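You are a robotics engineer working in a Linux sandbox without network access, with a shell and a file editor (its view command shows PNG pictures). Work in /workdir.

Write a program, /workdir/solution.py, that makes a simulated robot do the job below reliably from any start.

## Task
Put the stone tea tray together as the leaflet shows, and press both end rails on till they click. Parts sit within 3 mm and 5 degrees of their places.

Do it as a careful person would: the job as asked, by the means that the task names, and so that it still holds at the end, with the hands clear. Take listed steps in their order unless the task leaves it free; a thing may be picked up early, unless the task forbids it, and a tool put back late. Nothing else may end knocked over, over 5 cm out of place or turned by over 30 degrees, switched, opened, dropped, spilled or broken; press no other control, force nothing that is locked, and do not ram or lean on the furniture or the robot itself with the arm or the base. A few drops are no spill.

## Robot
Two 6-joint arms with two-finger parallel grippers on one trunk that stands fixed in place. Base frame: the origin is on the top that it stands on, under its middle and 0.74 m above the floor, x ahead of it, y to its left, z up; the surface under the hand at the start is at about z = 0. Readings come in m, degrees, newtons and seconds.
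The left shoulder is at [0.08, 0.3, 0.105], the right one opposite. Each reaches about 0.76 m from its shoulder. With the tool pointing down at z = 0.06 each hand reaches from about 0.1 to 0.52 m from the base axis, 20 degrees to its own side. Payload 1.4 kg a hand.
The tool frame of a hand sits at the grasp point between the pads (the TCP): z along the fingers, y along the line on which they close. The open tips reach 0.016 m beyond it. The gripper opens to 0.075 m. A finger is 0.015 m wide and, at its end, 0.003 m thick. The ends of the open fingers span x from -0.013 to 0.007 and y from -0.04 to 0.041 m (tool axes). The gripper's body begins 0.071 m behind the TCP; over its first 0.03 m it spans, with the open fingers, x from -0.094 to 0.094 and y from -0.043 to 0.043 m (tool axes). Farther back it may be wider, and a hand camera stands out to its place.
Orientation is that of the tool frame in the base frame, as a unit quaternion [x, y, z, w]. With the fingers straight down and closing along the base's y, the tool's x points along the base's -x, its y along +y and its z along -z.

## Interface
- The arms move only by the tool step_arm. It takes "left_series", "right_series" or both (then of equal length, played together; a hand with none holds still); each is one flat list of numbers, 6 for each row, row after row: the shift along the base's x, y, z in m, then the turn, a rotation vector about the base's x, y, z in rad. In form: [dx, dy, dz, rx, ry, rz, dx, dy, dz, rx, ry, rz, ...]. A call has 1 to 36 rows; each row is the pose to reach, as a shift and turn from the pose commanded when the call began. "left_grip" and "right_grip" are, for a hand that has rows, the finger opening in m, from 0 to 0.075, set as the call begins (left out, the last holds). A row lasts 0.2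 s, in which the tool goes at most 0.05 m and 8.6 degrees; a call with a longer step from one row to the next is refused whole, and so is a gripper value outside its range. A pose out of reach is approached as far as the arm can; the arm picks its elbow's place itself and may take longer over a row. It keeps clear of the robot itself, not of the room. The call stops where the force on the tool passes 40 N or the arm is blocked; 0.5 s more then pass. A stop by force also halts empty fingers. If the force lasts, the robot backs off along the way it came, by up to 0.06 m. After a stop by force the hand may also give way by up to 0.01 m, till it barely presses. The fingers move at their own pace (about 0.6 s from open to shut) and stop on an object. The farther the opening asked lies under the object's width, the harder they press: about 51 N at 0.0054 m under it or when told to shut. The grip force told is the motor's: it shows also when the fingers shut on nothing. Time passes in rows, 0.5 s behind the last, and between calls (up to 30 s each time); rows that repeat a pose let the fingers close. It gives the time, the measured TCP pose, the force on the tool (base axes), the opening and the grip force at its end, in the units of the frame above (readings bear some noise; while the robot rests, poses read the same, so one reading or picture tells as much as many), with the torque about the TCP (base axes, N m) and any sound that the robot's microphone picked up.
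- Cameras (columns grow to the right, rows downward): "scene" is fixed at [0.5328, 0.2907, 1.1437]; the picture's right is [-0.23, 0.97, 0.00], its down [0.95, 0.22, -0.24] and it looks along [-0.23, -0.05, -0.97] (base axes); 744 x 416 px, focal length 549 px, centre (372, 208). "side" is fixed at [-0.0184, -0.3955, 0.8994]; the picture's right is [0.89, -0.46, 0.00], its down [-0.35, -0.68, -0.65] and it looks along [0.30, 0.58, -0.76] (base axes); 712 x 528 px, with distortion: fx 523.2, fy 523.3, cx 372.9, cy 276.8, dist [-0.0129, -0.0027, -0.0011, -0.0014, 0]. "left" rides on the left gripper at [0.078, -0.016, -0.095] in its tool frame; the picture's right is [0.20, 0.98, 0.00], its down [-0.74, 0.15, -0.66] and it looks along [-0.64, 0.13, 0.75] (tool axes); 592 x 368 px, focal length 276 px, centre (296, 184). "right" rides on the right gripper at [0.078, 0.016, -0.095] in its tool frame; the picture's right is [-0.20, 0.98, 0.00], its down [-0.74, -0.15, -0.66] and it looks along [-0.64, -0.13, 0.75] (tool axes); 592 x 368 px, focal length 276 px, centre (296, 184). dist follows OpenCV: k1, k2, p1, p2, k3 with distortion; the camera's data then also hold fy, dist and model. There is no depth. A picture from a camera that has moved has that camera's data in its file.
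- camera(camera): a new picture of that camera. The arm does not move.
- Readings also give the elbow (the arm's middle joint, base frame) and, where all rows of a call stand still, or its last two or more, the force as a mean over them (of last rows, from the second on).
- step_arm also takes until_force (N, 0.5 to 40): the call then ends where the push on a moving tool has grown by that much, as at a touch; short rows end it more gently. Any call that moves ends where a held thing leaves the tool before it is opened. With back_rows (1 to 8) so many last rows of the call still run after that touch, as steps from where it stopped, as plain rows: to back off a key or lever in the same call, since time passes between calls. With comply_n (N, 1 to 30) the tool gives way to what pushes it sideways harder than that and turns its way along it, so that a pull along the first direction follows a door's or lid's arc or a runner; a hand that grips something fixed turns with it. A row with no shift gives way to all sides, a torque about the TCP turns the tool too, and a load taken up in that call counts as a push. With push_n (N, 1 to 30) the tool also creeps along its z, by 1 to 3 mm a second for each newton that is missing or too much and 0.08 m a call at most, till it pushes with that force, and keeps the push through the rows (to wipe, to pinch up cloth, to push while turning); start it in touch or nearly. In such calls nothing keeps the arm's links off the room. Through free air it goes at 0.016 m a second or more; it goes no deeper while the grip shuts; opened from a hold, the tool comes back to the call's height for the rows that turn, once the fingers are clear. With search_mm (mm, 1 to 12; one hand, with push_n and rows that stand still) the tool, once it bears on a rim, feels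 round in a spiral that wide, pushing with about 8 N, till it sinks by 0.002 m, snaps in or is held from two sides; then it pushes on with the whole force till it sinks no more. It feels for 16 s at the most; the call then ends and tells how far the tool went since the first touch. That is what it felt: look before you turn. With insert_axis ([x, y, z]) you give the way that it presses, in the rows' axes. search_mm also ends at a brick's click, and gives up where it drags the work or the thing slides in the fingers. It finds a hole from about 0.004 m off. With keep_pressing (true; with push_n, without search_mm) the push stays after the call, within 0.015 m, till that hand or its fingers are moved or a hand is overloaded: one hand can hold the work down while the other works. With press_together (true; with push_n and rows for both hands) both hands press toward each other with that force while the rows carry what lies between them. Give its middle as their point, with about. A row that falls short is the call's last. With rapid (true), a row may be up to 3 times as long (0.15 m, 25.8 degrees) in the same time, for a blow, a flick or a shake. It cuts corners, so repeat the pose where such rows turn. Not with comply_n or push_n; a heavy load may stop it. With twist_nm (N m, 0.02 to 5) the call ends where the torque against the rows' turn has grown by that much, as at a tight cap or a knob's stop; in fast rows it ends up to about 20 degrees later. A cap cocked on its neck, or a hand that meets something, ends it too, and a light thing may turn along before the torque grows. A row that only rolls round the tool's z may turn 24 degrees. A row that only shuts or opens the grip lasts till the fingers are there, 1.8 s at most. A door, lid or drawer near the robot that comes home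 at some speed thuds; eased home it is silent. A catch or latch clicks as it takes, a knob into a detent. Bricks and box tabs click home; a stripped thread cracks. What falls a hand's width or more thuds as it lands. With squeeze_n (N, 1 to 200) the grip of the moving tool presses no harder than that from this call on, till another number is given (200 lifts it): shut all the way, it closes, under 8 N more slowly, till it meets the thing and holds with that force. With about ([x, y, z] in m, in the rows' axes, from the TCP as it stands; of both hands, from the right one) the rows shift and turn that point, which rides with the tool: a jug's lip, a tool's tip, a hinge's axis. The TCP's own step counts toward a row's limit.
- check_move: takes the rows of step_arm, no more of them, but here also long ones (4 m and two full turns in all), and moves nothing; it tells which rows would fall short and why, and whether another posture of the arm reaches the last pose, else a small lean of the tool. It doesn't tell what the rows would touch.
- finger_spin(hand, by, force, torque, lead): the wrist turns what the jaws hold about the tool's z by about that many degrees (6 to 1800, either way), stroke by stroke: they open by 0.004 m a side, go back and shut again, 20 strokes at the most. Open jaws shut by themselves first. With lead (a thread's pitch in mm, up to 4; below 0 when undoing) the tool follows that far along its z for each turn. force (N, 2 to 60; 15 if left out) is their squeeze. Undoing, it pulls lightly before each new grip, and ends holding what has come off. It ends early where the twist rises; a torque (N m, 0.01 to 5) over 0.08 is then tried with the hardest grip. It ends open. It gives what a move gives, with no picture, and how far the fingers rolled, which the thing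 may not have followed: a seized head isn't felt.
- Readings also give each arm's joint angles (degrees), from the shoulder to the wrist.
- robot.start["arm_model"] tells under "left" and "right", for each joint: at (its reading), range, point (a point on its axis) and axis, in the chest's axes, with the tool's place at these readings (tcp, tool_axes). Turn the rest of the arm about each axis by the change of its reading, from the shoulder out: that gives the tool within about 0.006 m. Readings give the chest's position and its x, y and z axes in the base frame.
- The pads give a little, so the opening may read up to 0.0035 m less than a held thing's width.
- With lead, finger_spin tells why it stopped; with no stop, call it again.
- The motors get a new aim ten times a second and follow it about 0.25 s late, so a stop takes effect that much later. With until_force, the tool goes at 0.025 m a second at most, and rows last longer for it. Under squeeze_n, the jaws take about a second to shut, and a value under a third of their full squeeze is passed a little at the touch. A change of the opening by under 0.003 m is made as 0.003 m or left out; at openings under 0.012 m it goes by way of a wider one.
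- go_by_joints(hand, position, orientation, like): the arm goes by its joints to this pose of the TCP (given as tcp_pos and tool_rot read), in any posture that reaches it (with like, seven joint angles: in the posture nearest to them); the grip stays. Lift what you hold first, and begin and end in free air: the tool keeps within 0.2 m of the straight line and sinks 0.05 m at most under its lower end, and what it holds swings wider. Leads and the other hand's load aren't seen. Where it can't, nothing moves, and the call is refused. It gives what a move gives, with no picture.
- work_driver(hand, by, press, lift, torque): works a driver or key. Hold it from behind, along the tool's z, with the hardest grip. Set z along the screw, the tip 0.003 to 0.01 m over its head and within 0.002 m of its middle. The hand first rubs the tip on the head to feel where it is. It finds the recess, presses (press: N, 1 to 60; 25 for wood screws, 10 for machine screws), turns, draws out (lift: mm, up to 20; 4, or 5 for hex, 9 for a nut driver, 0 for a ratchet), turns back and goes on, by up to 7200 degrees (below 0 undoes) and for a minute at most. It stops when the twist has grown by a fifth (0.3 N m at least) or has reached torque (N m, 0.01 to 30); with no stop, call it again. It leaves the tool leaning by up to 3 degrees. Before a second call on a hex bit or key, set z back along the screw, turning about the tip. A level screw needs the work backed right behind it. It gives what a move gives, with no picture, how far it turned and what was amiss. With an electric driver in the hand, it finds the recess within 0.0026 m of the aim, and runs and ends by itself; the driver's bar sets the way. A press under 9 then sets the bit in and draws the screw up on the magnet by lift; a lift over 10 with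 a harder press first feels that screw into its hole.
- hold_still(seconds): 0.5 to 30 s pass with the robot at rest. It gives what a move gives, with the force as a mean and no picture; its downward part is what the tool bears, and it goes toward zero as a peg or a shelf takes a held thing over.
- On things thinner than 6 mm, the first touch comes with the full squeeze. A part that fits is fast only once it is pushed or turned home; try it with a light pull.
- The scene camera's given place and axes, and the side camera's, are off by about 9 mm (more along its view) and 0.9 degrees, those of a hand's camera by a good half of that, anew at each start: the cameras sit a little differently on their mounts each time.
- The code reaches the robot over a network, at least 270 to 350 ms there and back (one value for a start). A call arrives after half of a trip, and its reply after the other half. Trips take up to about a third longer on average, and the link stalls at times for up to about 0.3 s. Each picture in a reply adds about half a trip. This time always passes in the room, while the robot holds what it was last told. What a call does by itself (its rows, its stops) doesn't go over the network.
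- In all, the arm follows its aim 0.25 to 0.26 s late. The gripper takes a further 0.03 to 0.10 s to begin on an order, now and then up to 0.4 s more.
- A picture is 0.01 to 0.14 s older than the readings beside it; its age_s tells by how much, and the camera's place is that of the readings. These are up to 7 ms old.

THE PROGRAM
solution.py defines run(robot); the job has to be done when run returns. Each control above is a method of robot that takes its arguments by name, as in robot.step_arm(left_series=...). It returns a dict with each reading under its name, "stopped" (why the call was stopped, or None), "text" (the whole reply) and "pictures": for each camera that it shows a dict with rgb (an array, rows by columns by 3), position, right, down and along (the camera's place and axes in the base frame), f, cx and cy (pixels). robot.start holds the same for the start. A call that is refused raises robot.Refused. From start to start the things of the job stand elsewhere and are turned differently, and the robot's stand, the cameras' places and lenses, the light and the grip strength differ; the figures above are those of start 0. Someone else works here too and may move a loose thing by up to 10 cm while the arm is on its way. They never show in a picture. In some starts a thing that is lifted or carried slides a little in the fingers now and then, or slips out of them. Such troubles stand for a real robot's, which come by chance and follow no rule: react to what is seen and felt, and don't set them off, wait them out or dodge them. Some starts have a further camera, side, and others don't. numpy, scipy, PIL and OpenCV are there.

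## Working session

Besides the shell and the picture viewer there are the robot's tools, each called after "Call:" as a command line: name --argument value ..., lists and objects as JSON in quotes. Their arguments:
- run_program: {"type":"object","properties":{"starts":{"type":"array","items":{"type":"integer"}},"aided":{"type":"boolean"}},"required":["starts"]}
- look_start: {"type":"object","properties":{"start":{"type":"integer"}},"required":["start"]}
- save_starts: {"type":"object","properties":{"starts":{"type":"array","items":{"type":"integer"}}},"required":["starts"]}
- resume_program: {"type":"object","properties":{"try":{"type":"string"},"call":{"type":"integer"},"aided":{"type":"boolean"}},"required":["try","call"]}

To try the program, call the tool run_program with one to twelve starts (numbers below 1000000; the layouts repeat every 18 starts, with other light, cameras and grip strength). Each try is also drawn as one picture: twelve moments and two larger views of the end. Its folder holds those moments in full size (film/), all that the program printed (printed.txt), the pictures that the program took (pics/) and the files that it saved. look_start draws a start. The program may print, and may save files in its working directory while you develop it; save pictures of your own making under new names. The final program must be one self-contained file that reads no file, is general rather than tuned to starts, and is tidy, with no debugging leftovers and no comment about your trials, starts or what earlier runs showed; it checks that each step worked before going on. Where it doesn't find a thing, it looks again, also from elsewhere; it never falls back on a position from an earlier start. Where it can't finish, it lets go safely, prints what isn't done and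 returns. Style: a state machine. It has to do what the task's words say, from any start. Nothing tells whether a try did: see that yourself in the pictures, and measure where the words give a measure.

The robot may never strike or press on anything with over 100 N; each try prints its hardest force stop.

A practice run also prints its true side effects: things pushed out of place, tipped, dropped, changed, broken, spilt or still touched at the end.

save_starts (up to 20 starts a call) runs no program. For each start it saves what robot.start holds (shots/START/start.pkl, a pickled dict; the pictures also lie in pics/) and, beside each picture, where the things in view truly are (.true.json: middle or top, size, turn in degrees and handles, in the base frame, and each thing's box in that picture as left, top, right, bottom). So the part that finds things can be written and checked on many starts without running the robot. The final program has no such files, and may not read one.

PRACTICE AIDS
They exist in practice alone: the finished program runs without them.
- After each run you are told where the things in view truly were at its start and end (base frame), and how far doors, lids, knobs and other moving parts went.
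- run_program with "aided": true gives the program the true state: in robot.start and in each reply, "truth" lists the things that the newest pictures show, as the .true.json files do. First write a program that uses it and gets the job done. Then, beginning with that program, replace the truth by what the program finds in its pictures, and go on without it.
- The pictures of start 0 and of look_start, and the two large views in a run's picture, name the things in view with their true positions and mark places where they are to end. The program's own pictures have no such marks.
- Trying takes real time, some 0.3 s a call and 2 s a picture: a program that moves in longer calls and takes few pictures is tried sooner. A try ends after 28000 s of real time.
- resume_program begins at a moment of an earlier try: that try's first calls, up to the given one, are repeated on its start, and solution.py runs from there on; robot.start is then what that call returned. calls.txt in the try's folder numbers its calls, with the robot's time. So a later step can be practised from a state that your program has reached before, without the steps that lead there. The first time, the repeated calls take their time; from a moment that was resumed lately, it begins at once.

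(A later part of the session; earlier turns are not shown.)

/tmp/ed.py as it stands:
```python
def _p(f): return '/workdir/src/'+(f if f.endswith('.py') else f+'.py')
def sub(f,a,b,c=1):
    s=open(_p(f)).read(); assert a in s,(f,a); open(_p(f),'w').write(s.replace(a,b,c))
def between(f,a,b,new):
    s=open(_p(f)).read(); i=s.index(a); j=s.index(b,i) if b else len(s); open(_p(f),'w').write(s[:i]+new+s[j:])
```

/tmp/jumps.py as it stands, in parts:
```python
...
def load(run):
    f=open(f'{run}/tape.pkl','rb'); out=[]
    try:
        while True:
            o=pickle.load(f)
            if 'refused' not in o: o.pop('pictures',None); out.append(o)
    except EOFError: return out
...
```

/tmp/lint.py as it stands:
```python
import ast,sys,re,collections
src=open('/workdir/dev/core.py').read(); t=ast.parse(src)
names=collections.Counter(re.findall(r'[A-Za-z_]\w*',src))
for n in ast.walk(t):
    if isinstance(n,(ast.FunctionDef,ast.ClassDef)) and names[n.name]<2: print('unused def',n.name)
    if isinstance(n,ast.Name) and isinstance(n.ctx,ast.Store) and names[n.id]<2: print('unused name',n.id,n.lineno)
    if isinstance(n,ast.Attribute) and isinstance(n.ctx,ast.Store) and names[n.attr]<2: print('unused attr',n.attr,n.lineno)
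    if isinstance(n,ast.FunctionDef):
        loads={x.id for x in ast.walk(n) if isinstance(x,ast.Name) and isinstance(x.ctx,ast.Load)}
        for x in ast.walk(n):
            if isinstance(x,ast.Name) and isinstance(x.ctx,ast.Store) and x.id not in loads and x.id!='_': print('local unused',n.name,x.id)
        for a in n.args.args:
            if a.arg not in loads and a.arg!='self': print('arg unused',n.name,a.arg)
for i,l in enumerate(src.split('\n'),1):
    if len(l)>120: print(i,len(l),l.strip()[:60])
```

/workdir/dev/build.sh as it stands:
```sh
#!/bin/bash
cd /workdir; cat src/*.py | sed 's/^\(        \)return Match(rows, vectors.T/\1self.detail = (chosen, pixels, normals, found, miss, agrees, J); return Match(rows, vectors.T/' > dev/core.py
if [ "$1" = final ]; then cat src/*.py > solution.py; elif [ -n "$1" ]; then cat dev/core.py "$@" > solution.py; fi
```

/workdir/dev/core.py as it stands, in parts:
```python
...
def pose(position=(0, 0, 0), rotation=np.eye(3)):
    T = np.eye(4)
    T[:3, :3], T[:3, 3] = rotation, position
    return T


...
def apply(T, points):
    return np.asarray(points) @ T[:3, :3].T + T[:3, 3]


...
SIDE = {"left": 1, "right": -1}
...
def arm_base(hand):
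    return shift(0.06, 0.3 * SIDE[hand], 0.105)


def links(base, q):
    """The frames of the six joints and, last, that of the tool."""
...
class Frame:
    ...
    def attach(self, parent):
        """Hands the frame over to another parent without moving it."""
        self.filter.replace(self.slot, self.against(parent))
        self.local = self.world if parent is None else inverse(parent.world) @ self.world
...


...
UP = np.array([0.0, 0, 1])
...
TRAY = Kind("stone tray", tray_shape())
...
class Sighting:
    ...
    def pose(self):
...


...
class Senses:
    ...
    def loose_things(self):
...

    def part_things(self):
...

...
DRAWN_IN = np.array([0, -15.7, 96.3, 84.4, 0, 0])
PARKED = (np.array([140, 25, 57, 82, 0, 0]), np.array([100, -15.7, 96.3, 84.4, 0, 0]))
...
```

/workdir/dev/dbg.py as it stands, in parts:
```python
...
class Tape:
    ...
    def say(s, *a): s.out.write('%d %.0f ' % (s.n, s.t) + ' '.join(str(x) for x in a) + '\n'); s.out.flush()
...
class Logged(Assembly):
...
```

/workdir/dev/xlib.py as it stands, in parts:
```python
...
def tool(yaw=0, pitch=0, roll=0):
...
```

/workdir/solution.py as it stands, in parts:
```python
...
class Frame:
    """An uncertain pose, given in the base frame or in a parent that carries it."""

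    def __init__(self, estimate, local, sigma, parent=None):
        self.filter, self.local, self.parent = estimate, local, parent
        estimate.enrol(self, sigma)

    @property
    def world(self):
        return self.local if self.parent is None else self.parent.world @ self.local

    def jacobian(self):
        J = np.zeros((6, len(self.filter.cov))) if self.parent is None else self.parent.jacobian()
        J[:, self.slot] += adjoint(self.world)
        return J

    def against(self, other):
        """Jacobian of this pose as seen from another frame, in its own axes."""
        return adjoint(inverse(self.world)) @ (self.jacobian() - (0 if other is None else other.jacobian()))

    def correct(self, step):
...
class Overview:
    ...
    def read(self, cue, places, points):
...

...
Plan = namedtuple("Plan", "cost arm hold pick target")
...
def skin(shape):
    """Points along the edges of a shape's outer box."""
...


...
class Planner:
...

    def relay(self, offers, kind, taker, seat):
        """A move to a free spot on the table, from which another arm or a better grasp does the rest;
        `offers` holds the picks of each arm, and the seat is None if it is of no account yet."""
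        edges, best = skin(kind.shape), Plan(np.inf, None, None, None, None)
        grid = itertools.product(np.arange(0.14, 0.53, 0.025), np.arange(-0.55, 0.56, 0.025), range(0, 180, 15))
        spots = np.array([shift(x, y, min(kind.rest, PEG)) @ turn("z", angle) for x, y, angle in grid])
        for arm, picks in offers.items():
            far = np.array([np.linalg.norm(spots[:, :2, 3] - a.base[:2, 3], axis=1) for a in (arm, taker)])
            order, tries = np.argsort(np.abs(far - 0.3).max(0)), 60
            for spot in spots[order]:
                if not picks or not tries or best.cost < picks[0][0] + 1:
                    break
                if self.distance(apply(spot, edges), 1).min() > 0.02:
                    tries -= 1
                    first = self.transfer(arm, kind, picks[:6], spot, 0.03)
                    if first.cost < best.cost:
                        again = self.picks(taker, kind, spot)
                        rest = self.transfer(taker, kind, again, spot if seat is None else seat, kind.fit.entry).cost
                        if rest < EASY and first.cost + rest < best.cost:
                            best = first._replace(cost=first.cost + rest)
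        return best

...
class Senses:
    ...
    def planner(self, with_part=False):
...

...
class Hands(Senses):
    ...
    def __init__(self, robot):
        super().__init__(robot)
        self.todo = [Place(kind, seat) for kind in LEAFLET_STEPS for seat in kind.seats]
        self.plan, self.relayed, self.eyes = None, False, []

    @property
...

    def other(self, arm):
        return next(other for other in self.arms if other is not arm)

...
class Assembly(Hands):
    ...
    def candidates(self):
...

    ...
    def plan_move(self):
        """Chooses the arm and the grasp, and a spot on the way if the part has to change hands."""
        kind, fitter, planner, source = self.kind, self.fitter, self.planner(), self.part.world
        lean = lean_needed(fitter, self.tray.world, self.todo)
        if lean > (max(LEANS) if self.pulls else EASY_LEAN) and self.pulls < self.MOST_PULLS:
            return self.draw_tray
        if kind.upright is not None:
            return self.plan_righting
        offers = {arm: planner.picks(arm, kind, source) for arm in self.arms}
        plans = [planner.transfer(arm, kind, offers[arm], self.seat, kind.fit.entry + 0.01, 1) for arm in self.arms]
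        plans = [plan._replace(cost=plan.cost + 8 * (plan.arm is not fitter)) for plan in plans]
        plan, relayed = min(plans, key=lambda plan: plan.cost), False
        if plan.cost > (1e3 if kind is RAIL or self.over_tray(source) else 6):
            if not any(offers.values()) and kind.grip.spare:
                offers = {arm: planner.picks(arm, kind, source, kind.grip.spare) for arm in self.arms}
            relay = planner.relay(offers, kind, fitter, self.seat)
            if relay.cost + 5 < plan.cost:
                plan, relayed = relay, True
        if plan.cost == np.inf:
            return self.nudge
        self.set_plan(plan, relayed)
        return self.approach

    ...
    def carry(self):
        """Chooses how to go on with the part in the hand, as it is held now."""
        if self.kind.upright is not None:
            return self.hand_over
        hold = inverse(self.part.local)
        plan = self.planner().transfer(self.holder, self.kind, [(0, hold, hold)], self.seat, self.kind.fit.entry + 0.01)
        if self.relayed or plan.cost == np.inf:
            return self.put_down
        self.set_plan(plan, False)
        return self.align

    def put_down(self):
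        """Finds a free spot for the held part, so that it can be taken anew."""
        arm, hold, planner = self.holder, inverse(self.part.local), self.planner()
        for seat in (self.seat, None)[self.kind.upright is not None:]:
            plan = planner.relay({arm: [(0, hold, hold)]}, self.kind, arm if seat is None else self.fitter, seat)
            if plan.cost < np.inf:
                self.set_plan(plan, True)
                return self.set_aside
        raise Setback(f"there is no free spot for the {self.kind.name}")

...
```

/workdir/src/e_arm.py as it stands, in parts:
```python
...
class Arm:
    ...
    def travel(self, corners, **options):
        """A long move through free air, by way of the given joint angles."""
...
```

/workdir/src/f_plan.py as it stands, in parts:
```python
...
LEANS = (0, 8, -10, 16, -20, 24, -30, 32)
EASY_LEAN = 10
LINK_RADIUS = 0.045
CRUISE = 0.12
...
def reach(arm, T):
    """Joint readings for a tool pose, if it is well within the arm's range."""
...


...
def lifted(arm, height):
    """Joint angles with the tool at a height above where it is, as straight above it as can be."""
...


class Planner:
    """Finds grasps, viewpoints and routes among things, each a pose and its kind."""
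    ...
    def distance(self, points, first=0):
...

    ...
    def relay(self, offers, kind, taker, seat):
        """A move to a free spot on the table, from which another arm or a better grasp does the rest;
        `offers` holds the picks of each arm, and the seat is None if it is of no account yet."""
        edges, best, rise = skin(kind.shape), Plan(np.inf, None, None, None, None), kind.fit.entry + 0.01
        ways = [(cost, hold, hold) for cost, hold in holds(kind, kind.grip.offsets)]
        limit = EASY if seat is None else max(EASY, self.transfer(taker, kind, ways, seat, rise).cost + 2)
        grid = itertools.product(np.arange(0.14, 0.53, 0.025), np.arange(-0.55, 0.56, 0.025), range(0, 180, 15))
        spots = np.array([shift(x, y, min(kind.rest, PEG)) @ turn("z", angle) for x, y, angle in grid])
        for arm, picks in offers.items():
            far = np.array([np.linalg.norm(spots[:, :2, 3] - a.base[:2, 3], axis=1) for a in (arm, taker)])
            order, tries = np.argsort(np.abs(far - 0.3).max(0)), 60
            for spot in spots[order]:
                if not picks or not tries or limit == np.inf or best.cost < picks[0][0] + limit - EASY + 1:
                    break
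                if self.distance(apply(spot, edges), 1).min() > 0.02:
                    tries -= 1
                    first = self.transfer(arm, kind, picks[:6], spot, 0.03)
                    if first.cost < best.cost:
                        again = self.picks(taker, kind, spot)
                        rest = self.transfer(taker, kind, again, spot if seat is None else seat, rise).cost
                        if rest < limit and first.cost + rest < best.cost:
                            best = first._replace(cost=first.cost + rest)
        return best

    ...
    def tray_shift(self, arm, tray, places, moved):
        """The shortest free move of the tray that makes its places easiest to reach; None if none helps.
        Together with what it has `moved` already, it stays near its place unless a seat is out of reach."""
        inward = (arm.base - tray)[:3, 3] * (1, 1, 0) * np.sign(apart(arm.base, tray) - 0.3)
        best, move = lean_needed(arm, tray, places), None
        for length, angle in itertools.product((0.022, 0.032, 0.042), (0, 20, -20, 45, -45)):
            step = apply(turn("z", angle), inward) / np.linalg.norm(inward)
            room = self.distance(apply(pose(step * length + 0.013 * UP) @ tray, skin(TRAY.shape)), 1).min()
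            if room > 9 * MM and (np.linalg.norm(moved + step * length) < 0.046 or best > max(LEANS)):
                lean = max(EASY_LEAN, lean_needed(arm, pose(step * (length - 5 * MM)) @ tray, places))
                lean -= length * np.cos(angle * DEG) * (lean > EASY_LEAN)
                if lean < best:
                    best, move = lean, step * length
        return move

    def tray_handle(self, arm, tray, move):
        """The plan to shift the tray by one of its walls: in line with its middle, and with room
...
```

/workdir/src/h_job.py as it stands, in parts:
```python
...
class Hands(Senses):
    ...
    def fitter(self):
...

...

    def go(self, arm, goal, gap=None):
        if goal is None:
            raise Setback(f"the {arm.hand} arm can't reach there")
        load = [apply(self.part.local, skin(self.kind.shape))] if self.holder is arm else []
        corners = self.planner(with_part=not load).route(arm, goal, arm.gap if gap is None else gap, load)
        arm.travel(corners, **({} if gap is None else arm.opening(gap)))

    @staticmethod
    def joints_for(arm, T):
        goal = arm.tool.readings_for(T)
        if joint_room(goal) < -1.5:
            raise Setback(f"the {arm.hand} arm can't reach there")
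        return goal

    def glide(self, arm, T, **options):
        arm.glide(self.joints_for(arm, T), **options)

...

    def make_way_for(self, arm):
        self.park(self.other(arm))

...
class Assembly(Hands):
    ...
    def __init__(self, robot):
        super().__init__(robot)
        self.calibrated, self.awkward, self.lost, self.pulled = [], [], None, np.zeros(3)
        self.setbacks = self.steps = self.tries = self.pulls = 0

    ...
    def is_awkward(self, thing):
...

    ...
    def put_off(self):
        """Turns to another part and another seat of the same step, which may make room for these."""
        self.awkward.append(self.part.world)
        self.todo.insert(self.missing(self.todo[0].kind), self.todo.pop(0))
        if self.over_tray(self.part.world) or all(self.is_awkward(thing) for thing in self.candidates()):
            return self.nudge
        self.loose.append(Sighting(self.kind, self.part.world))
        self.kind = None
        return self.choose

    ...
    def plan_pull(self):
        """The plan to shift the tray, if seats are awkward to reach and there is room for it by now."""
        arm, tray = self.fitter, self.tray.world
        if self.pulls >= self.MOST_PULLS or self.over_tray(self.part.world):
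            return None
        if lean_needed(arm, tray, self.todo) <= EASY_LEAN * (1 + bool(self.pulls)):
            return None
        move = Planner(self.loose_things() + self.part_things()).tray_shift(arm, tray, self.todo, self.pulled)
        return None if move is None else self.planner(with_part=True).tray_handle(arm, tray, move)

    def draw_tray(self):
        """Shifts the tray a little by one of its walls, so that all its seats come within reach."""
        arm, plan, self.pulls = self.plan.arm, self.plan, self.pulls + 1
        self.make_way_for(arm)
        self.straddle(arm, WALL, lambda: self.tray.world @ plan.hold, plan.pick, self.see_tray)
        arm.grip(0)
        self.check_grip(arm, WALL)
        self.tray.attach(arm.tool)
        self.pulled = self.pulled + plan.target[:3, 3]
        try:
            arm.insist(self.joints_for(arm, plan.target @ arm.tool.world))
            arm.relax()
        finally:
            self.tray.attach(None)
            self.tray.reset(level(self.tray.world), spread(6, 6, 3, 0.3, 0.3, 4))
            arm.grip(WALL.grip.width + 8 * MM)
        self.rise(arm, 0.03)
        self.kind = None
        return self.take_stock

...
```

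```bash
cd /workdir; cat > /tmp/e3.py <<'EOF'
exec(open('/tmp/ed.py').read())
sub('h_job','''all(self.is_awkward(thing) for thing in self.candidates()):
            return self.nudge
''','''all(self.is_awkward(thing) for thing in self.candidates()):
            return self.plan_move if len(self.awkward) < 3 else self.nudge
''')
sub('h_job','''    def other(self, arm):''','''    @property
    def headroom(self):
        """How far above the seat a grasp has to be in easy reach; none, if that has left no plan twice."""
        return (self.kind.fit.entry + 0.01) * (len(self.awkward) < 2)

    def other(self, arm):''')
sub('h_job','''        self.plan, self.relayed, self.eyes = None, False, []
''','''        self.plan, self.relayed, self.eyes, self.awkward = None, False, [], []
''')
sub('h_job','''        self.calibrated, self.awkward, self.lost, self.pulled = [], [], None, np.zeros(3)''','''        self.calibrated, self.lost, self.pulled = [], None, np.zeros(3)''')
sub('h_job','''self.seat, kind.fit.entry + 0.01, 1) for''','''self.seat, self.headroom, 1) for''')
sub('h_job','''self.seat, self.kind.fit.entry + 0.01)''','''self.seat, self.headroom)''')
sub('h_job','''planner.relay(offers, kind, fitter, self.seat)''','''planner.relay(offers, kind, fitter, self.seat, self.headroom)''')
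sub('h_job','''            plan = planner.relay({arm: [(0, hold, hold)]}, self.kind, arm if seat is None else self.fitter, seat)
''','''            taker = arm if seat is None else self.fitter
            plan = planner.relay({arm: [(0, hold, hold)]}, self.kind, taker, seat, self.headroom)
''')
sub('f_plan','''    def relay(self, offers, kind, taker, seat):''','''    def relay(self, offers, kind, taker, seat, rise):''')
sub('f_plan','''        edges, best, rise = skin(kind.shape), Plan(np.inf, None, None, None, None), kind.fit.entry + 0.01
''','''        edges, best = skin(kind.shape), Plan(np.inf, None, None, None, None)
''')
EOF
python3 /tmp/e3.py
cat > /tmp/last2.py <<'EOF'
class Last(Logged):
    def __init__(s, robot):
        super().__init__(robot); s.seated, s.todo = s.todo[:-2], s.todo[-2:]
def run(robot):
    tape = Tape(robot)
    try: Last(tape).run()
    except Exception: tape.say(traceback.format_exc()); raise
Logged.STOP = staticmethod(lambda s, name: s.setbacks > 6)
EOF
dev/build.sh dev/dbg.py /tmp/last2.py; python3 -c "import ast;ast.parse(open('solution.py').read())"; sed -n 469,473p runs/038_start130/calls.txt | cut -c1-120
```

```text
469 1219.3 s step_arm
470 1222.2 s step_arm
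471 1222.5 s camera
472 1226.4 s step_arm
473 1226.7 s camera
```

Call:
resume_program --try "038_start130" --call 470 --aided true

```text
start 130: the program crashed; ended at 1222 s after 0 calls; force stops 0; side effects: none; picture: runs/039_start130/film.png
truly, at the start (base frame, m): stone tea tray middle [0.408, 0.098, 0.027], turned -8.0 degrees; drip pan middle [0.386, 0.345, 0.01], turned 4.0 degrees; notched bearer middle [0.392, 0.468, 0.01], turned -86.0 degrees; notched bearer middle [0.328, 0.538, 0.01], turned 109.0 degrees; pale slat middle [0.397, -0.147, 0.007], turned -4.0 degrees; dark slat middle [0.366, -0.244, 0.007], turned -5.0 degrees; pale slat middle [0.399, -0.061, 0.007], turned -4.0 degrees; pale slat middle [0.397, -0.448, 0.007], turned 152.0 degrees; pale slat middle [0.392, -0.195, 0.007], turned 1.0 degrees; dark slat middle [0.443, -0.296, 0.007], turned -1.0 degrees; pale slat middle [0.451, -0.354, 0.007], turned 2.0 degrees; end rail middle [0.22, 0.189, 0.015], turned 2.0 degrees; end rail middle [0.145, 0.123, 0.012], turned 172.0 degrees; rail block middle [0.22, 0.189, 0.007], turned -88.0 degrees; rail block middle [0.215, -0.055, 0.007], turned -90.0 degrees; tea tray leaflet middle [0.684, 0.065, 0.133], turned -91.0 degrees
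truly, at the end (base frame, m): stone tea tray middle [0.403, 0.111, 0.027], turned -7.0 degrees; drip pan middle [0.401, 0.112, 0.018], turned -7.0 degrees; notched bearer middle [0.333, 0.119, 0.04], turned 173.0 degrees; notched bearer middle [0.472, 0.103, 0.04], turned 173.0 degrees; pale slat middle [0.4, 0.086, 0.048], turned 173.0 degrees; dark slat middle [0.397, 0.061, 0.048], turned 173.0 degrees; pale slat middle [0.394, 0.036, 0.048], turned -7.0 degrees; pale slat middle [0.412, 0.185, 0.048], turned -7.0 degrees; pale slat middle [0.403, 0.11, 0.048], turned 173.0 degrees; dark slat middle [0.409, 0.16, 0.048], turned 173.0 degrees; pale slat middle [0.406, 0.135, 0.048], turned 173.0 degrees; end rail middle [0.22, 0.189, 0.015], turned 2.0 degrees; end rail middle [0.145, 0.123, 0.012], turned 172.0 degrees; rail block middle [0.22, 0.189, 0.007], turned -88.0 degrees; rail block middle [0.215, -0.055, 0.007], turned -90.0 degrees; tea tray leaflet middle [0.684, 0.065, 0.133], turned -91.0 degrees
Traceback (most recent call last):
  File "solution.py", line 2537, in run
    try: Last(tape).run()
         ~~~~^^^^^^
  File "solution.py", line 2534, in __init__
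    super().__init__(robot); s.seated, s.todo = s.todo[:-2], s.todo[-2:]
    ~~~~~~~~~~~~~~~~^^^^^^^
  File "solution.py", line 1967, in __init__
    super().__init__(robot)
    ~~~~~~~~~~~~~~~~^^^^^^^
  File "solution.py", line 1782, in __init__
    super().__init__(robot)
    ~~~~~~~~~~~~~~~~^^^^^^^
  File "solution.py", line 1592, in __init__
    scene = picture_pose(robot.start["pictures"]["scene"])
                         ~~~~~~~~~~~~~~~~~~~~~~~^^^^^^^^^
KeyError: 'scene'
```

```bash
cd /workdir; sed -n 1044,1047p runs/038_start130/calls.txt | cut -c1-120; grep -n "pictures\"\]\[\"scene" src/*.py; cat /tmp/x.py | head -20
```

```text
1044 1448.8 s step_arm
1045 1454.5 s step_arm
1046 1454.8 s camera
1047 1463.9 s step_arm
src/g_senses.py:28:        scene = picture_pose(robot.start["pictures"]["scene"])
src/g_senses.py:124:        view = View(self.robot.camera(camera="scene")["pictures"]["scene"], self.overhead)
TIP = True
```

Call:
resume_program --try "038_start130" --call 1046 --aided true

```text
start 130: the program ran to its end; ended at 2194 s after 823 calls; force stops 0; side effects: none; picture: runs/040_start130/film.png
truly, at the start (base frame, m): stone tea tray middle [0.408, 0.098, 0.027], turned -8.0 degrees; drip pan middle [0.386, 0.345, 0.01], turned 4.0 degrees; notched bearer middle [0.392, 0.468, 0.01], turned -86.0 degrees; notched bearer middle [0.328, 0.538, 0.01], turned 109.0 degrees; pale slat middle [0.397, -0.147, 0.007], turned -4.0 degrees; dark slat middle [0.366, -0.244, 0.007], turned -5.0 degrees; pale slat middle [0.399, -0.061, 0.007], turned -4.0 degrees; pale slat middle [0.397, -0.448, 0.007], turned 152.0 degrees; pale slat middle [0.392, -0.195, 0.007], turned 1.0 degrees; dark slat middle [0.443, -0.296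, 0.007], turned -1.0 degrees; pale slat middle [0.451, -0.354, 0.007], turned 2.0 degrees; end rail middle [0.22, 0.189, 0.015], turned 2.0 degrees; end rail middle [0.145, 0.123, 0.012], turned 172.0 degrees; rail block middle [0.22, 0.189, 0.007], turned -88.0 degrees; rail block middle [0.215, -0.055, 0.007], turned -90.0 degrees; tea tray leaflet middle [0.684, 0.065, 0.133], turned -91.0 degrees
truly, at the end (base frame, m): stone tea tray middle [0.403, 0.111, 0.027], turned -7.0 degrees; drip pan middle [0.401, 0.112, 0.018], turned -7.0 degrees; notched bearer middle [0.333, 0.119, 0.04], turned 173.0 degrees; notched bearer middle [0.472, 0.103, 0.04], turned 173.0 degrees; pale slat middle [0.4, 0.086, 0.048], turned 173.0 degrees; dark slat middle [0.397, 0.061, 0.048], turned 173.0 degrees; pale slat middle [0.394, 0.036, 0.048], turned -7.0 degrees; pale slat middle [0.412, 0.185, 0.048], turned -7.0 degrees; pale slat middle [0.403, 0.11, 0.048], turned 173.0 degrees; dark slat middle [0.409, 0.16, 0.048], turned 173.0 degrees; pale slat middle [0.406, 0.135, 0.048], turned 173.0 degrees; end rail middle [0.283, 0.125, 0.055], turned -7.0 degrees; end rail middle [0.167, 0.654, 0.016], turned 170.0 degrees; rail block middle [0.221, 0.189, 0.007], turned -88.0 degrees
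Setback: the left arm can't reach there.
Setback: the left arm can't reach there.
Setback: the left arm can't reach there.
Setback: the end rail doesn't go in with this grasp.
Setback: the left arm was stopped: stopped in row 11 (left hand): the held thing left the tool; the commanded pose is now the measured one.
Setback: the left arm can't reach there.
Setback: the left arm was stopped: stopped in row 36 (left hand): the held thing left the tool; the commanded pose is now the measured one.
```

```bash
cd /workdir; grep -v "stone tray OK\|glide" runs/040_start130/log.txt | cut -c1-230 | sed -n '8,140p'
```

```text
37 1567 EXAMINE
42 1590     end rail OK q0.96/1.0/89 [ 1.7  4.4 -1.6 -0.2 -0.  -0.1] true-est [ 0.7  3.2 -0.6  0.3]
42 1590 PLAN_MOVE
85 1590 PUT_OFF
85 1590 CHOOSE
85 1590 EXAMINE
87 1610     end rail OK q0.95/0.9/92 [ 0.9  5.1  2.1 -2.3 -0.  -0.8] true-est [ 1.9  4.2 -0.7  0.9]
87 1610 PLAN_MOVE
139 1610 APPROACH
139 1610    plan end rail left cost 2.4  lean 0 off 45 roll 0 at [224. 187.  15.]
142 1637     end rail OK q0.92/1.0/53 [-0.4 -1.2  0.1  0.8 -0.   0.1] true-est [ 1.7  4.4 -0.7  0.7]
144 1640     end rail OK q0.93/1.0/54 [-0.4  0.5 -0.5  0.7 -0.1 -0. ] true-est [ 1.7  3.9 -0.4  0.7]
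144 1640 GRASP
146 1644 ALIGN
148 1648     end rail OK q0.92/1.0/31 [-0.4 -0.4 -0.3  0.1 -0.1 -0.2] true-est [1.5 2.3 0.5 0.7] TILT 1
150 1650     end rail OK q0.91/1.0/33 [-0.  0.  0. -0.  0. -0.] true-est [0.8 4.1 0.8 0.7] TILT 1
150 1650 INSERT
152 1666       stroke (5, 18, -1.3) h 7.0 
153 1668       stroke (4, 13, -0.5) h 6.2 
154 1676       stroke (2, 3, 0) h 1.2 
155 1678    height 0.9 force [1.7, -1.6, 4.1]
158 1683 INSPECT
160 1687     end rail OK q0.90/0.9/92 [ 0.3  0.4 -0.1 -0.1 -0.  -0. ] true-est [2.6 3.5 0.7 0.6]
160 1687    off [-0.4  0.4 -0.1] ends z [-0.1 -0. ]
160 1687 PRESS
164 1699    ! step_arm None heard: snap
164 1699       press moved [-0.5 -0.  -2.1] lead [ 0.1  4.7  4.  -0.8  0.4  0. ] q [-36.   7. 106.  62.   3.  11.] [0.4, 0.5, 23.0] lean 8
166 1703 CHOOSE
166 1703 EXAMINE
168 1707     end rail OK q0.96/1.0/88 [ 0.6  0.4 -0.8 -0.   0.   0.1] true-est [0.4 3.  0.1 0.2]
168 1707 PLAN_MOVE
212 1707 PUT_OFF
212 1707 PLAN_MOVE
256 1707 PUT_OFF
256 1707 PLAN_MOVE
300 1707 APPROACH
300 1707    plan end rail left cost 12.9  lean 30 off 37 roll 0 at [148. 124.  11.]
302 1755     end rail OK q0.92/1.0/59 [-1.3 -1.  -0.3  0.4 -0.1 -0.1] true-est [0.7 3.2 0.4 0.3]
304 1757     end rail OK q0.90/1.0/59 [ 0.2  0.1 -0.1  0.4  0.  -0. ] true-est [0.6 3.2 0.4 0.3]
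306 1760     end rail OK q0.92/1.0/55 [-0.2 -0.  -0.1  0.2  0.  -0. ] true-est [0.6 3.2 0.4 0.3]
306 1760 GRASP
308 1765 ALIGN
311 1777     end rail OK q0.97/1.0/28 [-0.  -0.1 -0.1  0.2 -0.  -0.2] true-est [-5.5 -3.6  4.4  0.6] TILT 3
313 1780     end rail OK q0.97/1.0/28 [ 0.  0.  0. -0. -0.  0.] true-est [-5.5 -5.2  2.2  0.7] TILT 1
313 1780 INSERT
313 1780 SETBACK the left arm can't reach there
313 1780 RECOVER
315 1785 TAKE_STOCK
318 1798    survey leaflet rail(225,184,91|111) rail(216,-57,89|107)
318 1798 CARRY
318 1798 ALIGN
321 1811     end rail OK q0.92/1.0/27 [ 0.  -0.1 -0.   0.1  0.1 -0. ] true-est [-5.  -3.8  7.7  0.5] TILT 4
323 1814     end rail OK q0.89/1.0/27 [-0.  0.  0.  0.  0. -0.] true-est [-5.4 -4.5  5.2  0.6] TILT 3
323 1814 INSERT
323 1814 SETBACK the left arm can't reach there
323 1814 RECOVER
325 1819 TAKE_STOCK
328 1832    survey leaflet rail(226,184,92|111) rail(218,-59,88|108)
328 1832 CARRY
328 1832 ALIGN
331 1845     end rail OK q0.61/0.0/27 q0.89/1.0/26 [ 0.9 -0.   0.8  0.1 -0.2 -0. ] true-est [-4.  -1.5 12.3  1.3] TILT 11
333 1848     end rail OK q0.94/1.0/26 [-0.  0. -0. -0.  0.  0.] true-est [-5.1 -3.2  6.8  0.5] TILT 6
335 1850     end rail OK q0.83/1.0/27 [ 0.  0. -0. -0. -0.  0.] true-est [-5.1 -3.8  4.6  0.7] TILT 4
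337 1853     end rail OK q0.88/1.0/27 [ 0.  0. -0. -0.  0. -0.] true-est [-5.7 -3.9  4.   0.6] TILT 4
337 1853 INSERT
337 1853 SETBACK the left arm can't reach there
337 1853 RECOVER
339 1857 TAKE_STOCK
343 1873    survey leaflet rail(217,-55,89|113) rail(225,186,92|110)
343 1873 CARRY
343 1873 ALIGN
343 1873 SETBACK the end rail doesn't go in with this grasp
343 1873 PUT_DOWN
343 1873 SET_ASIDE
344 1880    ! step_arm stopped in row 11 (left hand): the held thing left the tool; the commanded pose is now the measured one stopped in row 11 (left hand): the held thing left the tool; the commanded pose is now the measured one
344 1880 SETBACK the left arm was stopped: stopped in row 11 (left hand): the held thing left the tool; the commanded pose is now the measured one
344 1880 RECOVER
345 1881 TAKE_STOCK
349 1894    survey leaflet end (248,556,113|65) rail(226,184,92|112) rail(217,-56,89|109)
349 1894 CHOOSE
349 1894 TRACE_LOST
351 1901     stone tray FAIL none none none [ 0. -0.  0. -0.  0. -0.] true-est [-3.5  3.4  1.   0.6]
353 1906     stone tray FAIL none none none [ 0. -0. -0. -0.  0.  0.] true-est [-3.5  3.4  1.   0.6]
355 1915    recognise 3 4.90 [247. 558.   2.  -1.  -3. 113.] 6s true-est [ 2.6 13.4 -1.6  0.9] TILT 90
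355 1915 PLAN_MOVE
355 1915 PLAN_RIGHTING
355 1915 APPROACH
355 1915    plan end rail left cost 7.3 relay lean 8 off 47 roll 0 at [247. 558.   2.]
357 1927     end rail OK q0.95/1.0/41 [ 0.9 -1.4 -0.8  1.4  0.  -0.3] true-est [ 2.1 13.6 -1.5  1.1] TILT 90
359 1929     end rail OK q0.92/1.0/49 [ 0.2  0.4 -0.5  0.2 -0.   0. ] true-est [ 2.1 13.6 -1.3  1.1] TILT 90
361 1932     end rail OK q0.95/1.0/48 [-0.4  0.1 -0.5  0.1  0.5  0.1] true-est [ 2.2 13.6 -1.2  1.1] TILT 90
361 1932 GRASP
363 1937 HAND_OVER
365 1944     end rail OK q0.79/0.9/27 [-0.2  0.1 -0.   0.2  0.1 -0.1] true-est [-2.8 14.7 10.6  0.5] TILT 46
369 1961     end rail OK q0.91/1.0/88 [-1.8  3.9 -1.  -0.1  0.5  0.6] true-est [-1.3 -7.4 -7.4  0.1] TILT 46
371 1964     end rail OK q0.91/1.0/88 [-0.2 -0.1 -0.4 -0.4  0.2  0. ] true-est [-1.1 -7.5 -7.1  0. ] TILT 46
373 1967     end rail OK q0.90/1.0/78 [-0.1 -0.3 -0.4 -0.1  0.2  0. ] true-est [-1.1 -7.4 -6.8 -0.1] TILT 46
378 1984 CARRY
378 1984 PUT_DOWN
780 1984 SET_ASIDE
782 2112     end rail OK q0.80/0.5/50 q0.84/0.5/46 q0.81/0.5/50 q0.81/0.5/50 [ 0.3  0.3  0.5 -0.1 -1.2  0.1] true-est [-0.3 -3.1  5.1  0.9] TILT 1
783 2116    height -2.4 force [1.3, 0.8, 0.2]
786 2121 EXAMINE
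791 2144     end rail OK q0.97/1.0/89 [-0.9 -1.8 -1.4  0.2  0.  -0.2] true-est [ 0.4 -1.7 -0.8  1.3]
791 2144 PLAN_MOVE
805 2144 APPROACH
805 2144    plan end rail left cost 12.9  lean 30 off 37 roll 0 at [140. 151.  12.]
807 2156     end rail OK q0.86/1.0/59 [ 1.2  1.4 -0.  -0.1  0.3  0. ] true-est [-0.8 -2.3 -0.5  1.2]
809 2158     end rail OK q0.91/1.0/59 [-0.3 -0.  -0.1 -0.3  0.   0. ] true-est [-0.7 -2.3 -0.5  1.2]
811 2161     end rail OK q0.92/1.0/55 [ 0.3  0.  -0.2 -0.1 -0.1 -0. ] true-est [-0.7 -2.3 -0.4  1.2]
811 2161 GRASP
813 2165 ALIGN
816 2176     end rail OK q0.89/1.0/27 [ 0.1  0.2 -0.1 -0.2  0.  -0.2] true-est [4.1 2.6 4.8 1.1] TILT 4
818 2179     end rail OK q0.88/1.0/27 [ 0.  0.  0. -0. -0.  0.] true-est [4.4 3.9 3.  0.5] TILT 2
820 2181     end rail OK q0.88/1.0/27 [0. 0. 0. 0. 0. 0.] true-est [4.3 5.2 0.7 0.4] TILT 2
820 2181 INSERT
820 2181 SETBACK the left arm can't reach there
820 2181 RECOVER
822 2186 TAKE_STOCK
823 2194    ! step_arm stopped in row 36 (left hand): the held thing left the tool; the commanded pose is now the measured one heard: thud | stopped in row 36 (left hand): the held thing left the tool; the commanded pose is now th
823 2194 SETBACK the left arm was stopped: stopped in row 36 (left hand): the held thing left the tool; the commanded pose is now the measured one
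823 2194 RECOVER
```

View /workdir/runs/040_start130/film.png

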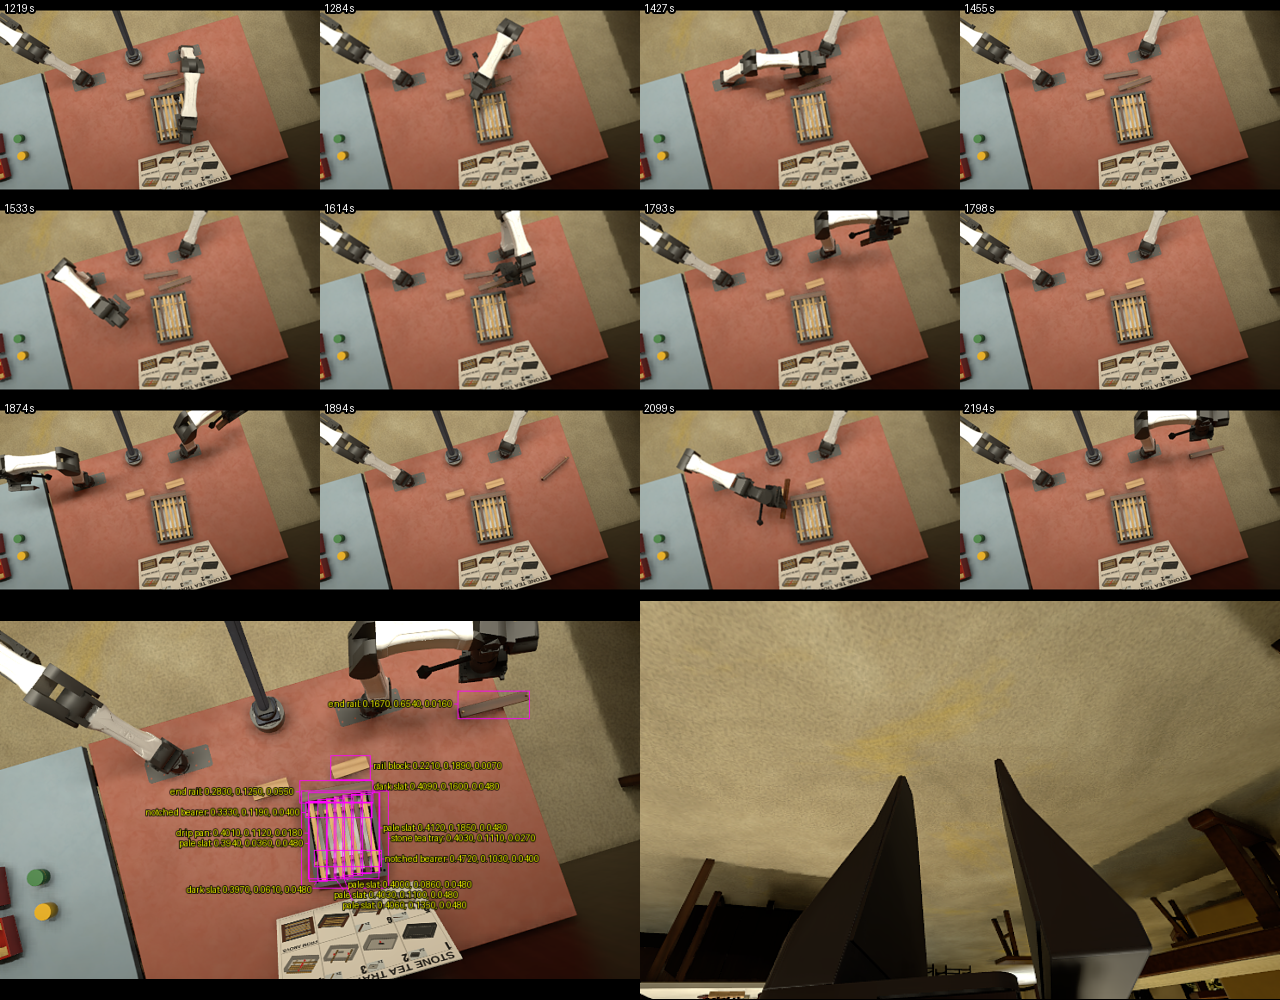

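```bash
cd /workdir; sed -n 97,150p src/a_geom.py; cat > /tmp/q.py <<'EOF'
exec(open('/workdir/dev/core.py').read())
np.set_printoptions(precision=3,suppress=True)
b=arm_base('left')
for q in (DRAWN_IN,*PARKED):
    F=links(b,q); print(q,[F[i,:3,3]-b[:3,3]*(1,1,0) for i in range(7)],F[6,:3,2])
EOF
python3 /tmp/q.py; grep -n "leant" runs/*/log.txt | cut -c1-260
```

```text
# ---------------------------------------------------------------- arm kinematics

SIDE = {"left": 1, "right": -1}
DOWN = np.diag([-1.0, 1.0, -1.0, 1.0])
TCP_FROM_WRIST = np.array([0.044, 0, 0.1663])
UPPER_ARM, FOREARM, ELBOW_OFFSET, WRIST_LINK = 0.264, 0.245, 0.06, 0.074
JOINT_MIN = np.array([-148.0, -88, 2, -88, -88, -118])
JOINT_MAX = np.array([148.0, 118, 175, 88, 88, 118])
JOINT_AXES = (2, 1, 1, 1, 0, 2)
JOINT_STIFFNESS = np.array([80.0, 80, 80, 10, 10, 10])
FINGERTIP = 16 * MM


def arm_base(hand):
    return shift(0.06, 0.3 * SIDE[hand], 0.105)


def links(base, q):
    """The frames of the six joints and, last, that of the tool."""
    steps = (turn("z", q[0]),
             shift(x=0.02) @ turn("y", q[1]),
             shift(z=UPPER_ARM) @ turn("y", q[2] - 90),
             shift(FOREARM, 0, ELBOW_OFFSET) @ turn("y", q[3] - 90),
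             shift(z=-WRIST_LINK) @ turn("x", q[4]),
             turn("z", q[5]),
             DOWN @ pose(TCP_FROM_WRIST))
    return np.array(list(itertools.accumulate(steps, np.matmul, initial=base))[1:])


def solve_joints(base, T):
    """Joint angles for a tool pose, regardless of their limits; None if it is too far."""
    T = inverse(base) @ T
    wrist = T[:3, 3] - T[:3, :3] @ TCP_FROM_WRIST
    swing = np.arctan2(wrist[1], wrist[0])
    R = turn("z", -swing / DEG) @ T @ DOWN
    pitch = np.arctan2(R[0, 2], R[2, 2])
    out = np.hypot(wrist[0], wrist[1]) - 0.02 + WRIST_LINK * np.sin(pitch)
    up = wrist[2] + WRIST_LINK * np.cos(pitch)
    lower = np.hypot(FOREARM, ELBOW_OFFSET)
    cosine = (out ** 2 + up ** 2 - UPPER_ARM ** 2 - lower ** 2) / (2 * UPPER_ARM * lower)
    if abs(cosine) > 0.97:
        return None
    bend = np.arccos(cosine)
    shoulder = np.arctan2(out, up) - np.arctan2(lower * np.sin(bend), UPPER_ARM + lower * cosine)
    elbow = bend + np.arctan2(ELBOW_OFFSET, FOREARM)
    return np.array([swing, shoulder, elbow, pitch + np.pi - shoulder - elbow,
                     -np.arcsin(np.clip(R[1, 2], -1, 1)), np.arctan2(R[1, 0], R[1, 1])]) / DEG


def joint_room(q):
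    """Degrees left to the nearest joint limit."""
    return -np.inf if q is None else min((q - JOINT_MIN).min(), (JOINT_MAX - q).min())


[  0.  -15.7  96.3  84.4   0.    0. ] [array([0.   , 0.   , 0.105]), array([0.02 , 0.   , 0.105]), array([-0.051,  0.   ,  0.359]), array([0.18 , 0.   , 0.458]), array([0.2  , 0.   , 0.387]), array([0.2  , 0.   , 0.387]), array([0.2  , 0.   , 0.215])] [ 0.259  0.    -0.966]
[140  25  57  82   0   0] [array([0.   , 0.   , 0.105]), array([-0.015,  0.013,  0.105]), array([-0.101,  0.085,  0.344]), array([-0.28 ,  0.235,  0.438]), array([-0.296,  0.248,  0.367]), array([-0.296,  0.248,  0.367]), array([-0.299,  0.251,  0.195])] [-0.211  0.177 -0.961]
[100.  -15.7  96.3  84.4   0.    0. ] [array([0.   , 0.   , 0.105]), array([-0.003,  0.02 ,  0.105]), array([ 0.009, -0.051,  0.359]), array([-0.031,  0.178,  0.458]), array([-0.035,  0.197,  0.387]), array([-0.035,  0.197,  0.387]), array([-0.035,  0.197,  0.215])] [-0.045  0.255 -0.966]
runs/038_start128/log.txt:437:398 1038    ! step_arm None the left upper arm leant on something, up to 4 N
runs/038_start128/log.txt:455:410 1069    ! step_arm None the left upper arm leant on something, up to 4 N
```

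```bash
cd /workdir; cat > /tmp/e4.py <<'EOF'
exec(open('/tmp/ed.py').read())
sub('h_job','''            return self.plan_move if len(self.awkward) < 3 else self.nudge
''','''            return self.plan_move if len(self.awkward) < 2 else self.nudge
''')
sub('h_job','''        """How far above the seat a grasp has to be in easy reach; none, if that has left no plan twice."""
        return (self.kind.fit.entry + 0.01) * (len(self.awkward) < 2)
''','''        """How far above the seat a grasp still has to be in easy reach."""
        return self.kind.fit.entry + 0.01
''')
between('h_job','''    @staticmethod
    def park(''','''    def make_way_for(''','''    def park(self, arm, where=PARKED[0]):
        """Swings an arm out of the way; a held part stays over the table, turned clear of the upper arm."""
        folded, last_swing = DRAWN_IN, 100
        if arm is self.holder:
            folded, last_swing = DRAWN_IN + (0, 0, 0, 0, 0, np.copysign(90, arm.tool.q[5])), 60
            where = folded + (last_swing, 0, 0, 0, 0, 0)
        goal = where * (SIDE[arm.hand], 1, 1, 1, 1, 1)
        if np.abs(arm.tool.q - goal).max() > 3:
            swings = [folded + (swing, 0, 0, 0, 0, 0) for swing in (arm.tool.q[0], last_swing * SIDE[arm.hand])]
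            arm.travel([lifted(arm, CRUISE), *swings, goal])

''')
sub('h_job','''        self.pulled = self.pulled + plan.target[:3, 3]
        try:
''','''        start = self.tray.world
        try:
''')
sub('h_job','''            self.tray.attach(None)
''','''            self.pulled = self.pulled + (self.tray.world - start)[:3, 3]
            self.tray.attach(None)
''')
EOF
python3 /tmp/e4.py
cat > /tmp/far.py <<'EOF'
class Far(Logged):
    def plan_pull(s):
        if s.pulls >= 3: return None
        move = (s.fitter.base - s.tray.world)[:3, 3] * (1, 1, 0); move = 0.032 * move / np.linalg.norm(move)
        s.robot.say('free', Planner(s.loose_things() + s.part_things()).distance(apply(pose(move + 0.013 * UP) @ s.tray.world, skin(TRAY.shape)), 1).min())
        return s.planner(with_part=True).tray_handle(s.fitter, s.tray.world, move)
def run(robot):
    tape = Tape(robot)
    try: Far(tape).run()
    except Exception: tape.say(traceback.format_exc()); raise
Logged.STOP = staticmethod(lambda s, name: s.setbacks > 3 or name == 'approach')
EOF
dev/build.sh dev/dbg.py /tmp/far.py; python3 - <<'EOF'
import json,glob
for s in range(18):
    f=glob.glob(f'/workdir/shots/{s}/pics/*scene.true.json')
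    if not f: continue
    t=json.load(open(f[0])); t=t if isinstance(t,list) else t.get('things',t)
    tray=[x for x in t if x['name']=='stone tea tray'][0]; c=tray['centre']
    import numpy as np
    near=sorted((round(c[0]-x['centre'][0],2),x['name']) for x in t if x is not tray and x['centre'][0]<c[0]-0.1 and abs(x['centre'][1]-c[1])<0.22)
    print(s,c[:2],tray['yaw'],near[:3])
EOF
```

```text
0 [0.372, 0.24] -85.0 [(0.22, 'end rail'), (0.22, 'rail block'), (0.23, 'end rail')]
1 [0.433, 0.239] -92.0 [(0.19, 'end rail'), (0.19, 'rail block'), (0.22, 'rail block')]
2 [0.389, 0.217] -97.0 [(0.24, 'end rail'), (0.25, 'end rail'), (0.25, 'rail block')]
3 [0.432, 0.174] -94.0 [(0.21, 'end rail'), (0.21, 'rail block'), (0.22, 'rail block')]
4 [0.408, 0.098] -8.0 [(0.19, 'end rail'), (0.19, 'rail block'), (0.19, 'rail block')]
5 [0.387, 0.176] -90.0 [(0.18, 'end rail'), (0.18, 'rail block'), (0.23, 'end rail')]
6 [0.409, -0.203] 5.0 [(0.23, 'end rail'), (0.23, 'rail block'), (0.25, 'end rail')]
7 [0.367, 0.24] -97.0 [(0.23, 'end rail'), (0.23, 'rail block'), (0.25, 'end rail')]
8 [0.405, 0.174] -83.0 [(0.19, 'rail block'), (0.24, 'end rail'), (0.24, 'rail block')]
9 [0.341, 0.223] -108.0 [(0.19, 'end rail'), (0.19, 'rail block'), (0.2, 'end rail')]
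10 [0.414, 0.157] 86.0 [(0.14, 'end rail'), (0.2, 'rail block'), (0.25, 'end rail')]
11 [0.414, 0.16] -91.0 [(0.21, 'end rail'), (0.21, 'rail block'), (0.26, 'end rail')]
12 [0.432, 0.169] -84.0 [(0.19, 'end rail'), (0.19, 'rail block'), (0.22, 'rail block')]
13 [0.411, 0.151] -88.0 [(0.18, 'end rail'), (0.18, 'rail block'), (0.26, 'end rail')]
14 [0.363, 0.148] 177.0 [(0.2, 'end rail'), (0.2, 'rail block'), (0.23, 'end rail')]
15 [0.366, 0.164] -92.0 [(0.16, 'end rail'), (0.16, 'rail block'), (0.21, 'end rail')]
16 [0.398, 0.242] -92.0 [(0.18, 'rail block'), (0.21, 'end rail'), (0.21, 'rail block')]
17 [0.365, 0.226] 68.0 [(0.2, 'end rail'), (0.2, 'rail block'), (0.21, 'end rail')]
```

Call:
run_program --starts '[0]' --aided true

```text
start 0: the program ran to its end; ended at 348 s after 188 calls; force stops 0; side effects: none; picture: runs/041_start0/film.png
truly, at the start (base frame, m): stone tea tray middle [0.372, 0.24, 0.027], turned -85.0 degrees; drip pan middle [0.33, 0.49, 0.01], turned 0.0 degrees; notched bearer middle [0.257, 0.62, 0.01], turned -90.0 degrees; notched bearer middle [0.407, 0.662, 0.01], turned -95.0 degrees; pale slat middle [0.371, -0.013, 0.007], turned -3.0 degrees; dark slat middle [0.249, -0.105, 0.007], turned 0.0 degrees; pale slat middle [0.342, 0.047, 0.007], turned -6.0 degrees; pale slat middle [0.44, -0.252, 0.007], turned 16.0 degrees; pale slat middle [0.311, -0.068, 0.007], turned 1.0 degrees; dark slat middle [0.339, -0.146, 0.007], turned 2.0 degrees; pale slat middle [0.336, -0.18, 0.007], turned 0.0 degrees; end rail middle [0.155, 0.388, 0.015], turned -6.0 degrees; end rail middle [0.141, 0.084, 0.015], turned 14.0 degrees; tea tray leaflet middle [0.615, 0.241, 0.133], turned -94.0 degrees; rail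 block middle [0.155, 0.388, 0.007], turned -96.0 degrees; rail block middle [0.141, 0.084, 0.007], turned -76.0 degrees
truly, at the end (base frame, m): stone tea tray middle [0.291, 0.244, 0.027], turned -87.0 degrees; drip pan middle [0.33, 0.49, 0.01], turned 0.0 degrees; notched bearer middle [0.257, 0.62, 0.01], turned -90.0 degrees; notched bearer middle [0.407, 0.662, 0.01], turned -95.0 degrees; pale slat middle [0.371, -0.013, 0.007], turned -3.0 degrees; dark slat middle [0.249, -0.105, 0.007], turned 0.0 degrees; pale slat middle [0.342, 0.047, 0.007], turned -6.0 degrees; pale slat middle [0.44, -0.252, 0.007], turned 16.0 degrees; pale slat middle [0.311, -0.068, 0.007], turned 1.0 degrees; dark slat middle [0.339, -0.146, 0.007], turned 2.0 degrees; pale slat middle [0.336, -0.18, 0.007], turned 0.0 degrees; end rail middle [0.155, 0.388, 0.015], turned -6.0 degrees; end rail middle [0.141, 0.084, 0.015], turned 14.0 degrees; rail block middle [0.155, 0.388, 0.007], turned -96.0 degrees; tea tray leaflet middle [0.615, 0.241, 0.133], turned -94.0 degrees; rail block middle [0.141, 0.084, 0.007], turned -76.0 degrees
```

```bash
cd /workdir; cat > /tmp/e5.py <<'EOF'
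exec(open('/tmp/ed.py').read())
sub('f_plan','''EASY_LEAN = 10
''','''EASY_LEAN, HARD_LEAN = 10, 20
''')
sub('f_plan','''or best > max(LEANS)):''','''or best > HARD_LEAN):''')
sub('f_plan','''it stays near its place unless a seat is out of reach.''','''it stays near its place unless a seat is hard to reach.''')
sub('h_job','''<= EASY_LEAN * (1 + bool(self.pulls)):''','''<= (HARD_LEAN if self.pulls else EASY_LEAN):''')
EOF
python3 /tmp/e5.py
cat > /tmp/nud.py <<'EOF'
class Nud(Logged):
    done = []
    def plan_move(s):
        k = s.kind.name
        if k != 'drip pan' and k not in s.done:
            s.done.append(k); return s.nudge
        return super().plan_move()
def run(robot):
    tape = Tape(robot)
    try: Nud(tape).run()
    except Exception: tape.say(traceback.format_exc()); raise
EOF
dev/build.sh dev/dbg.py /tmp/nud.py; python3 /tmp/lint.py
```

```text
unused attr detail 747
747 171 self.detail = (chosen, pixels, normals, found, miss, agrees,
```

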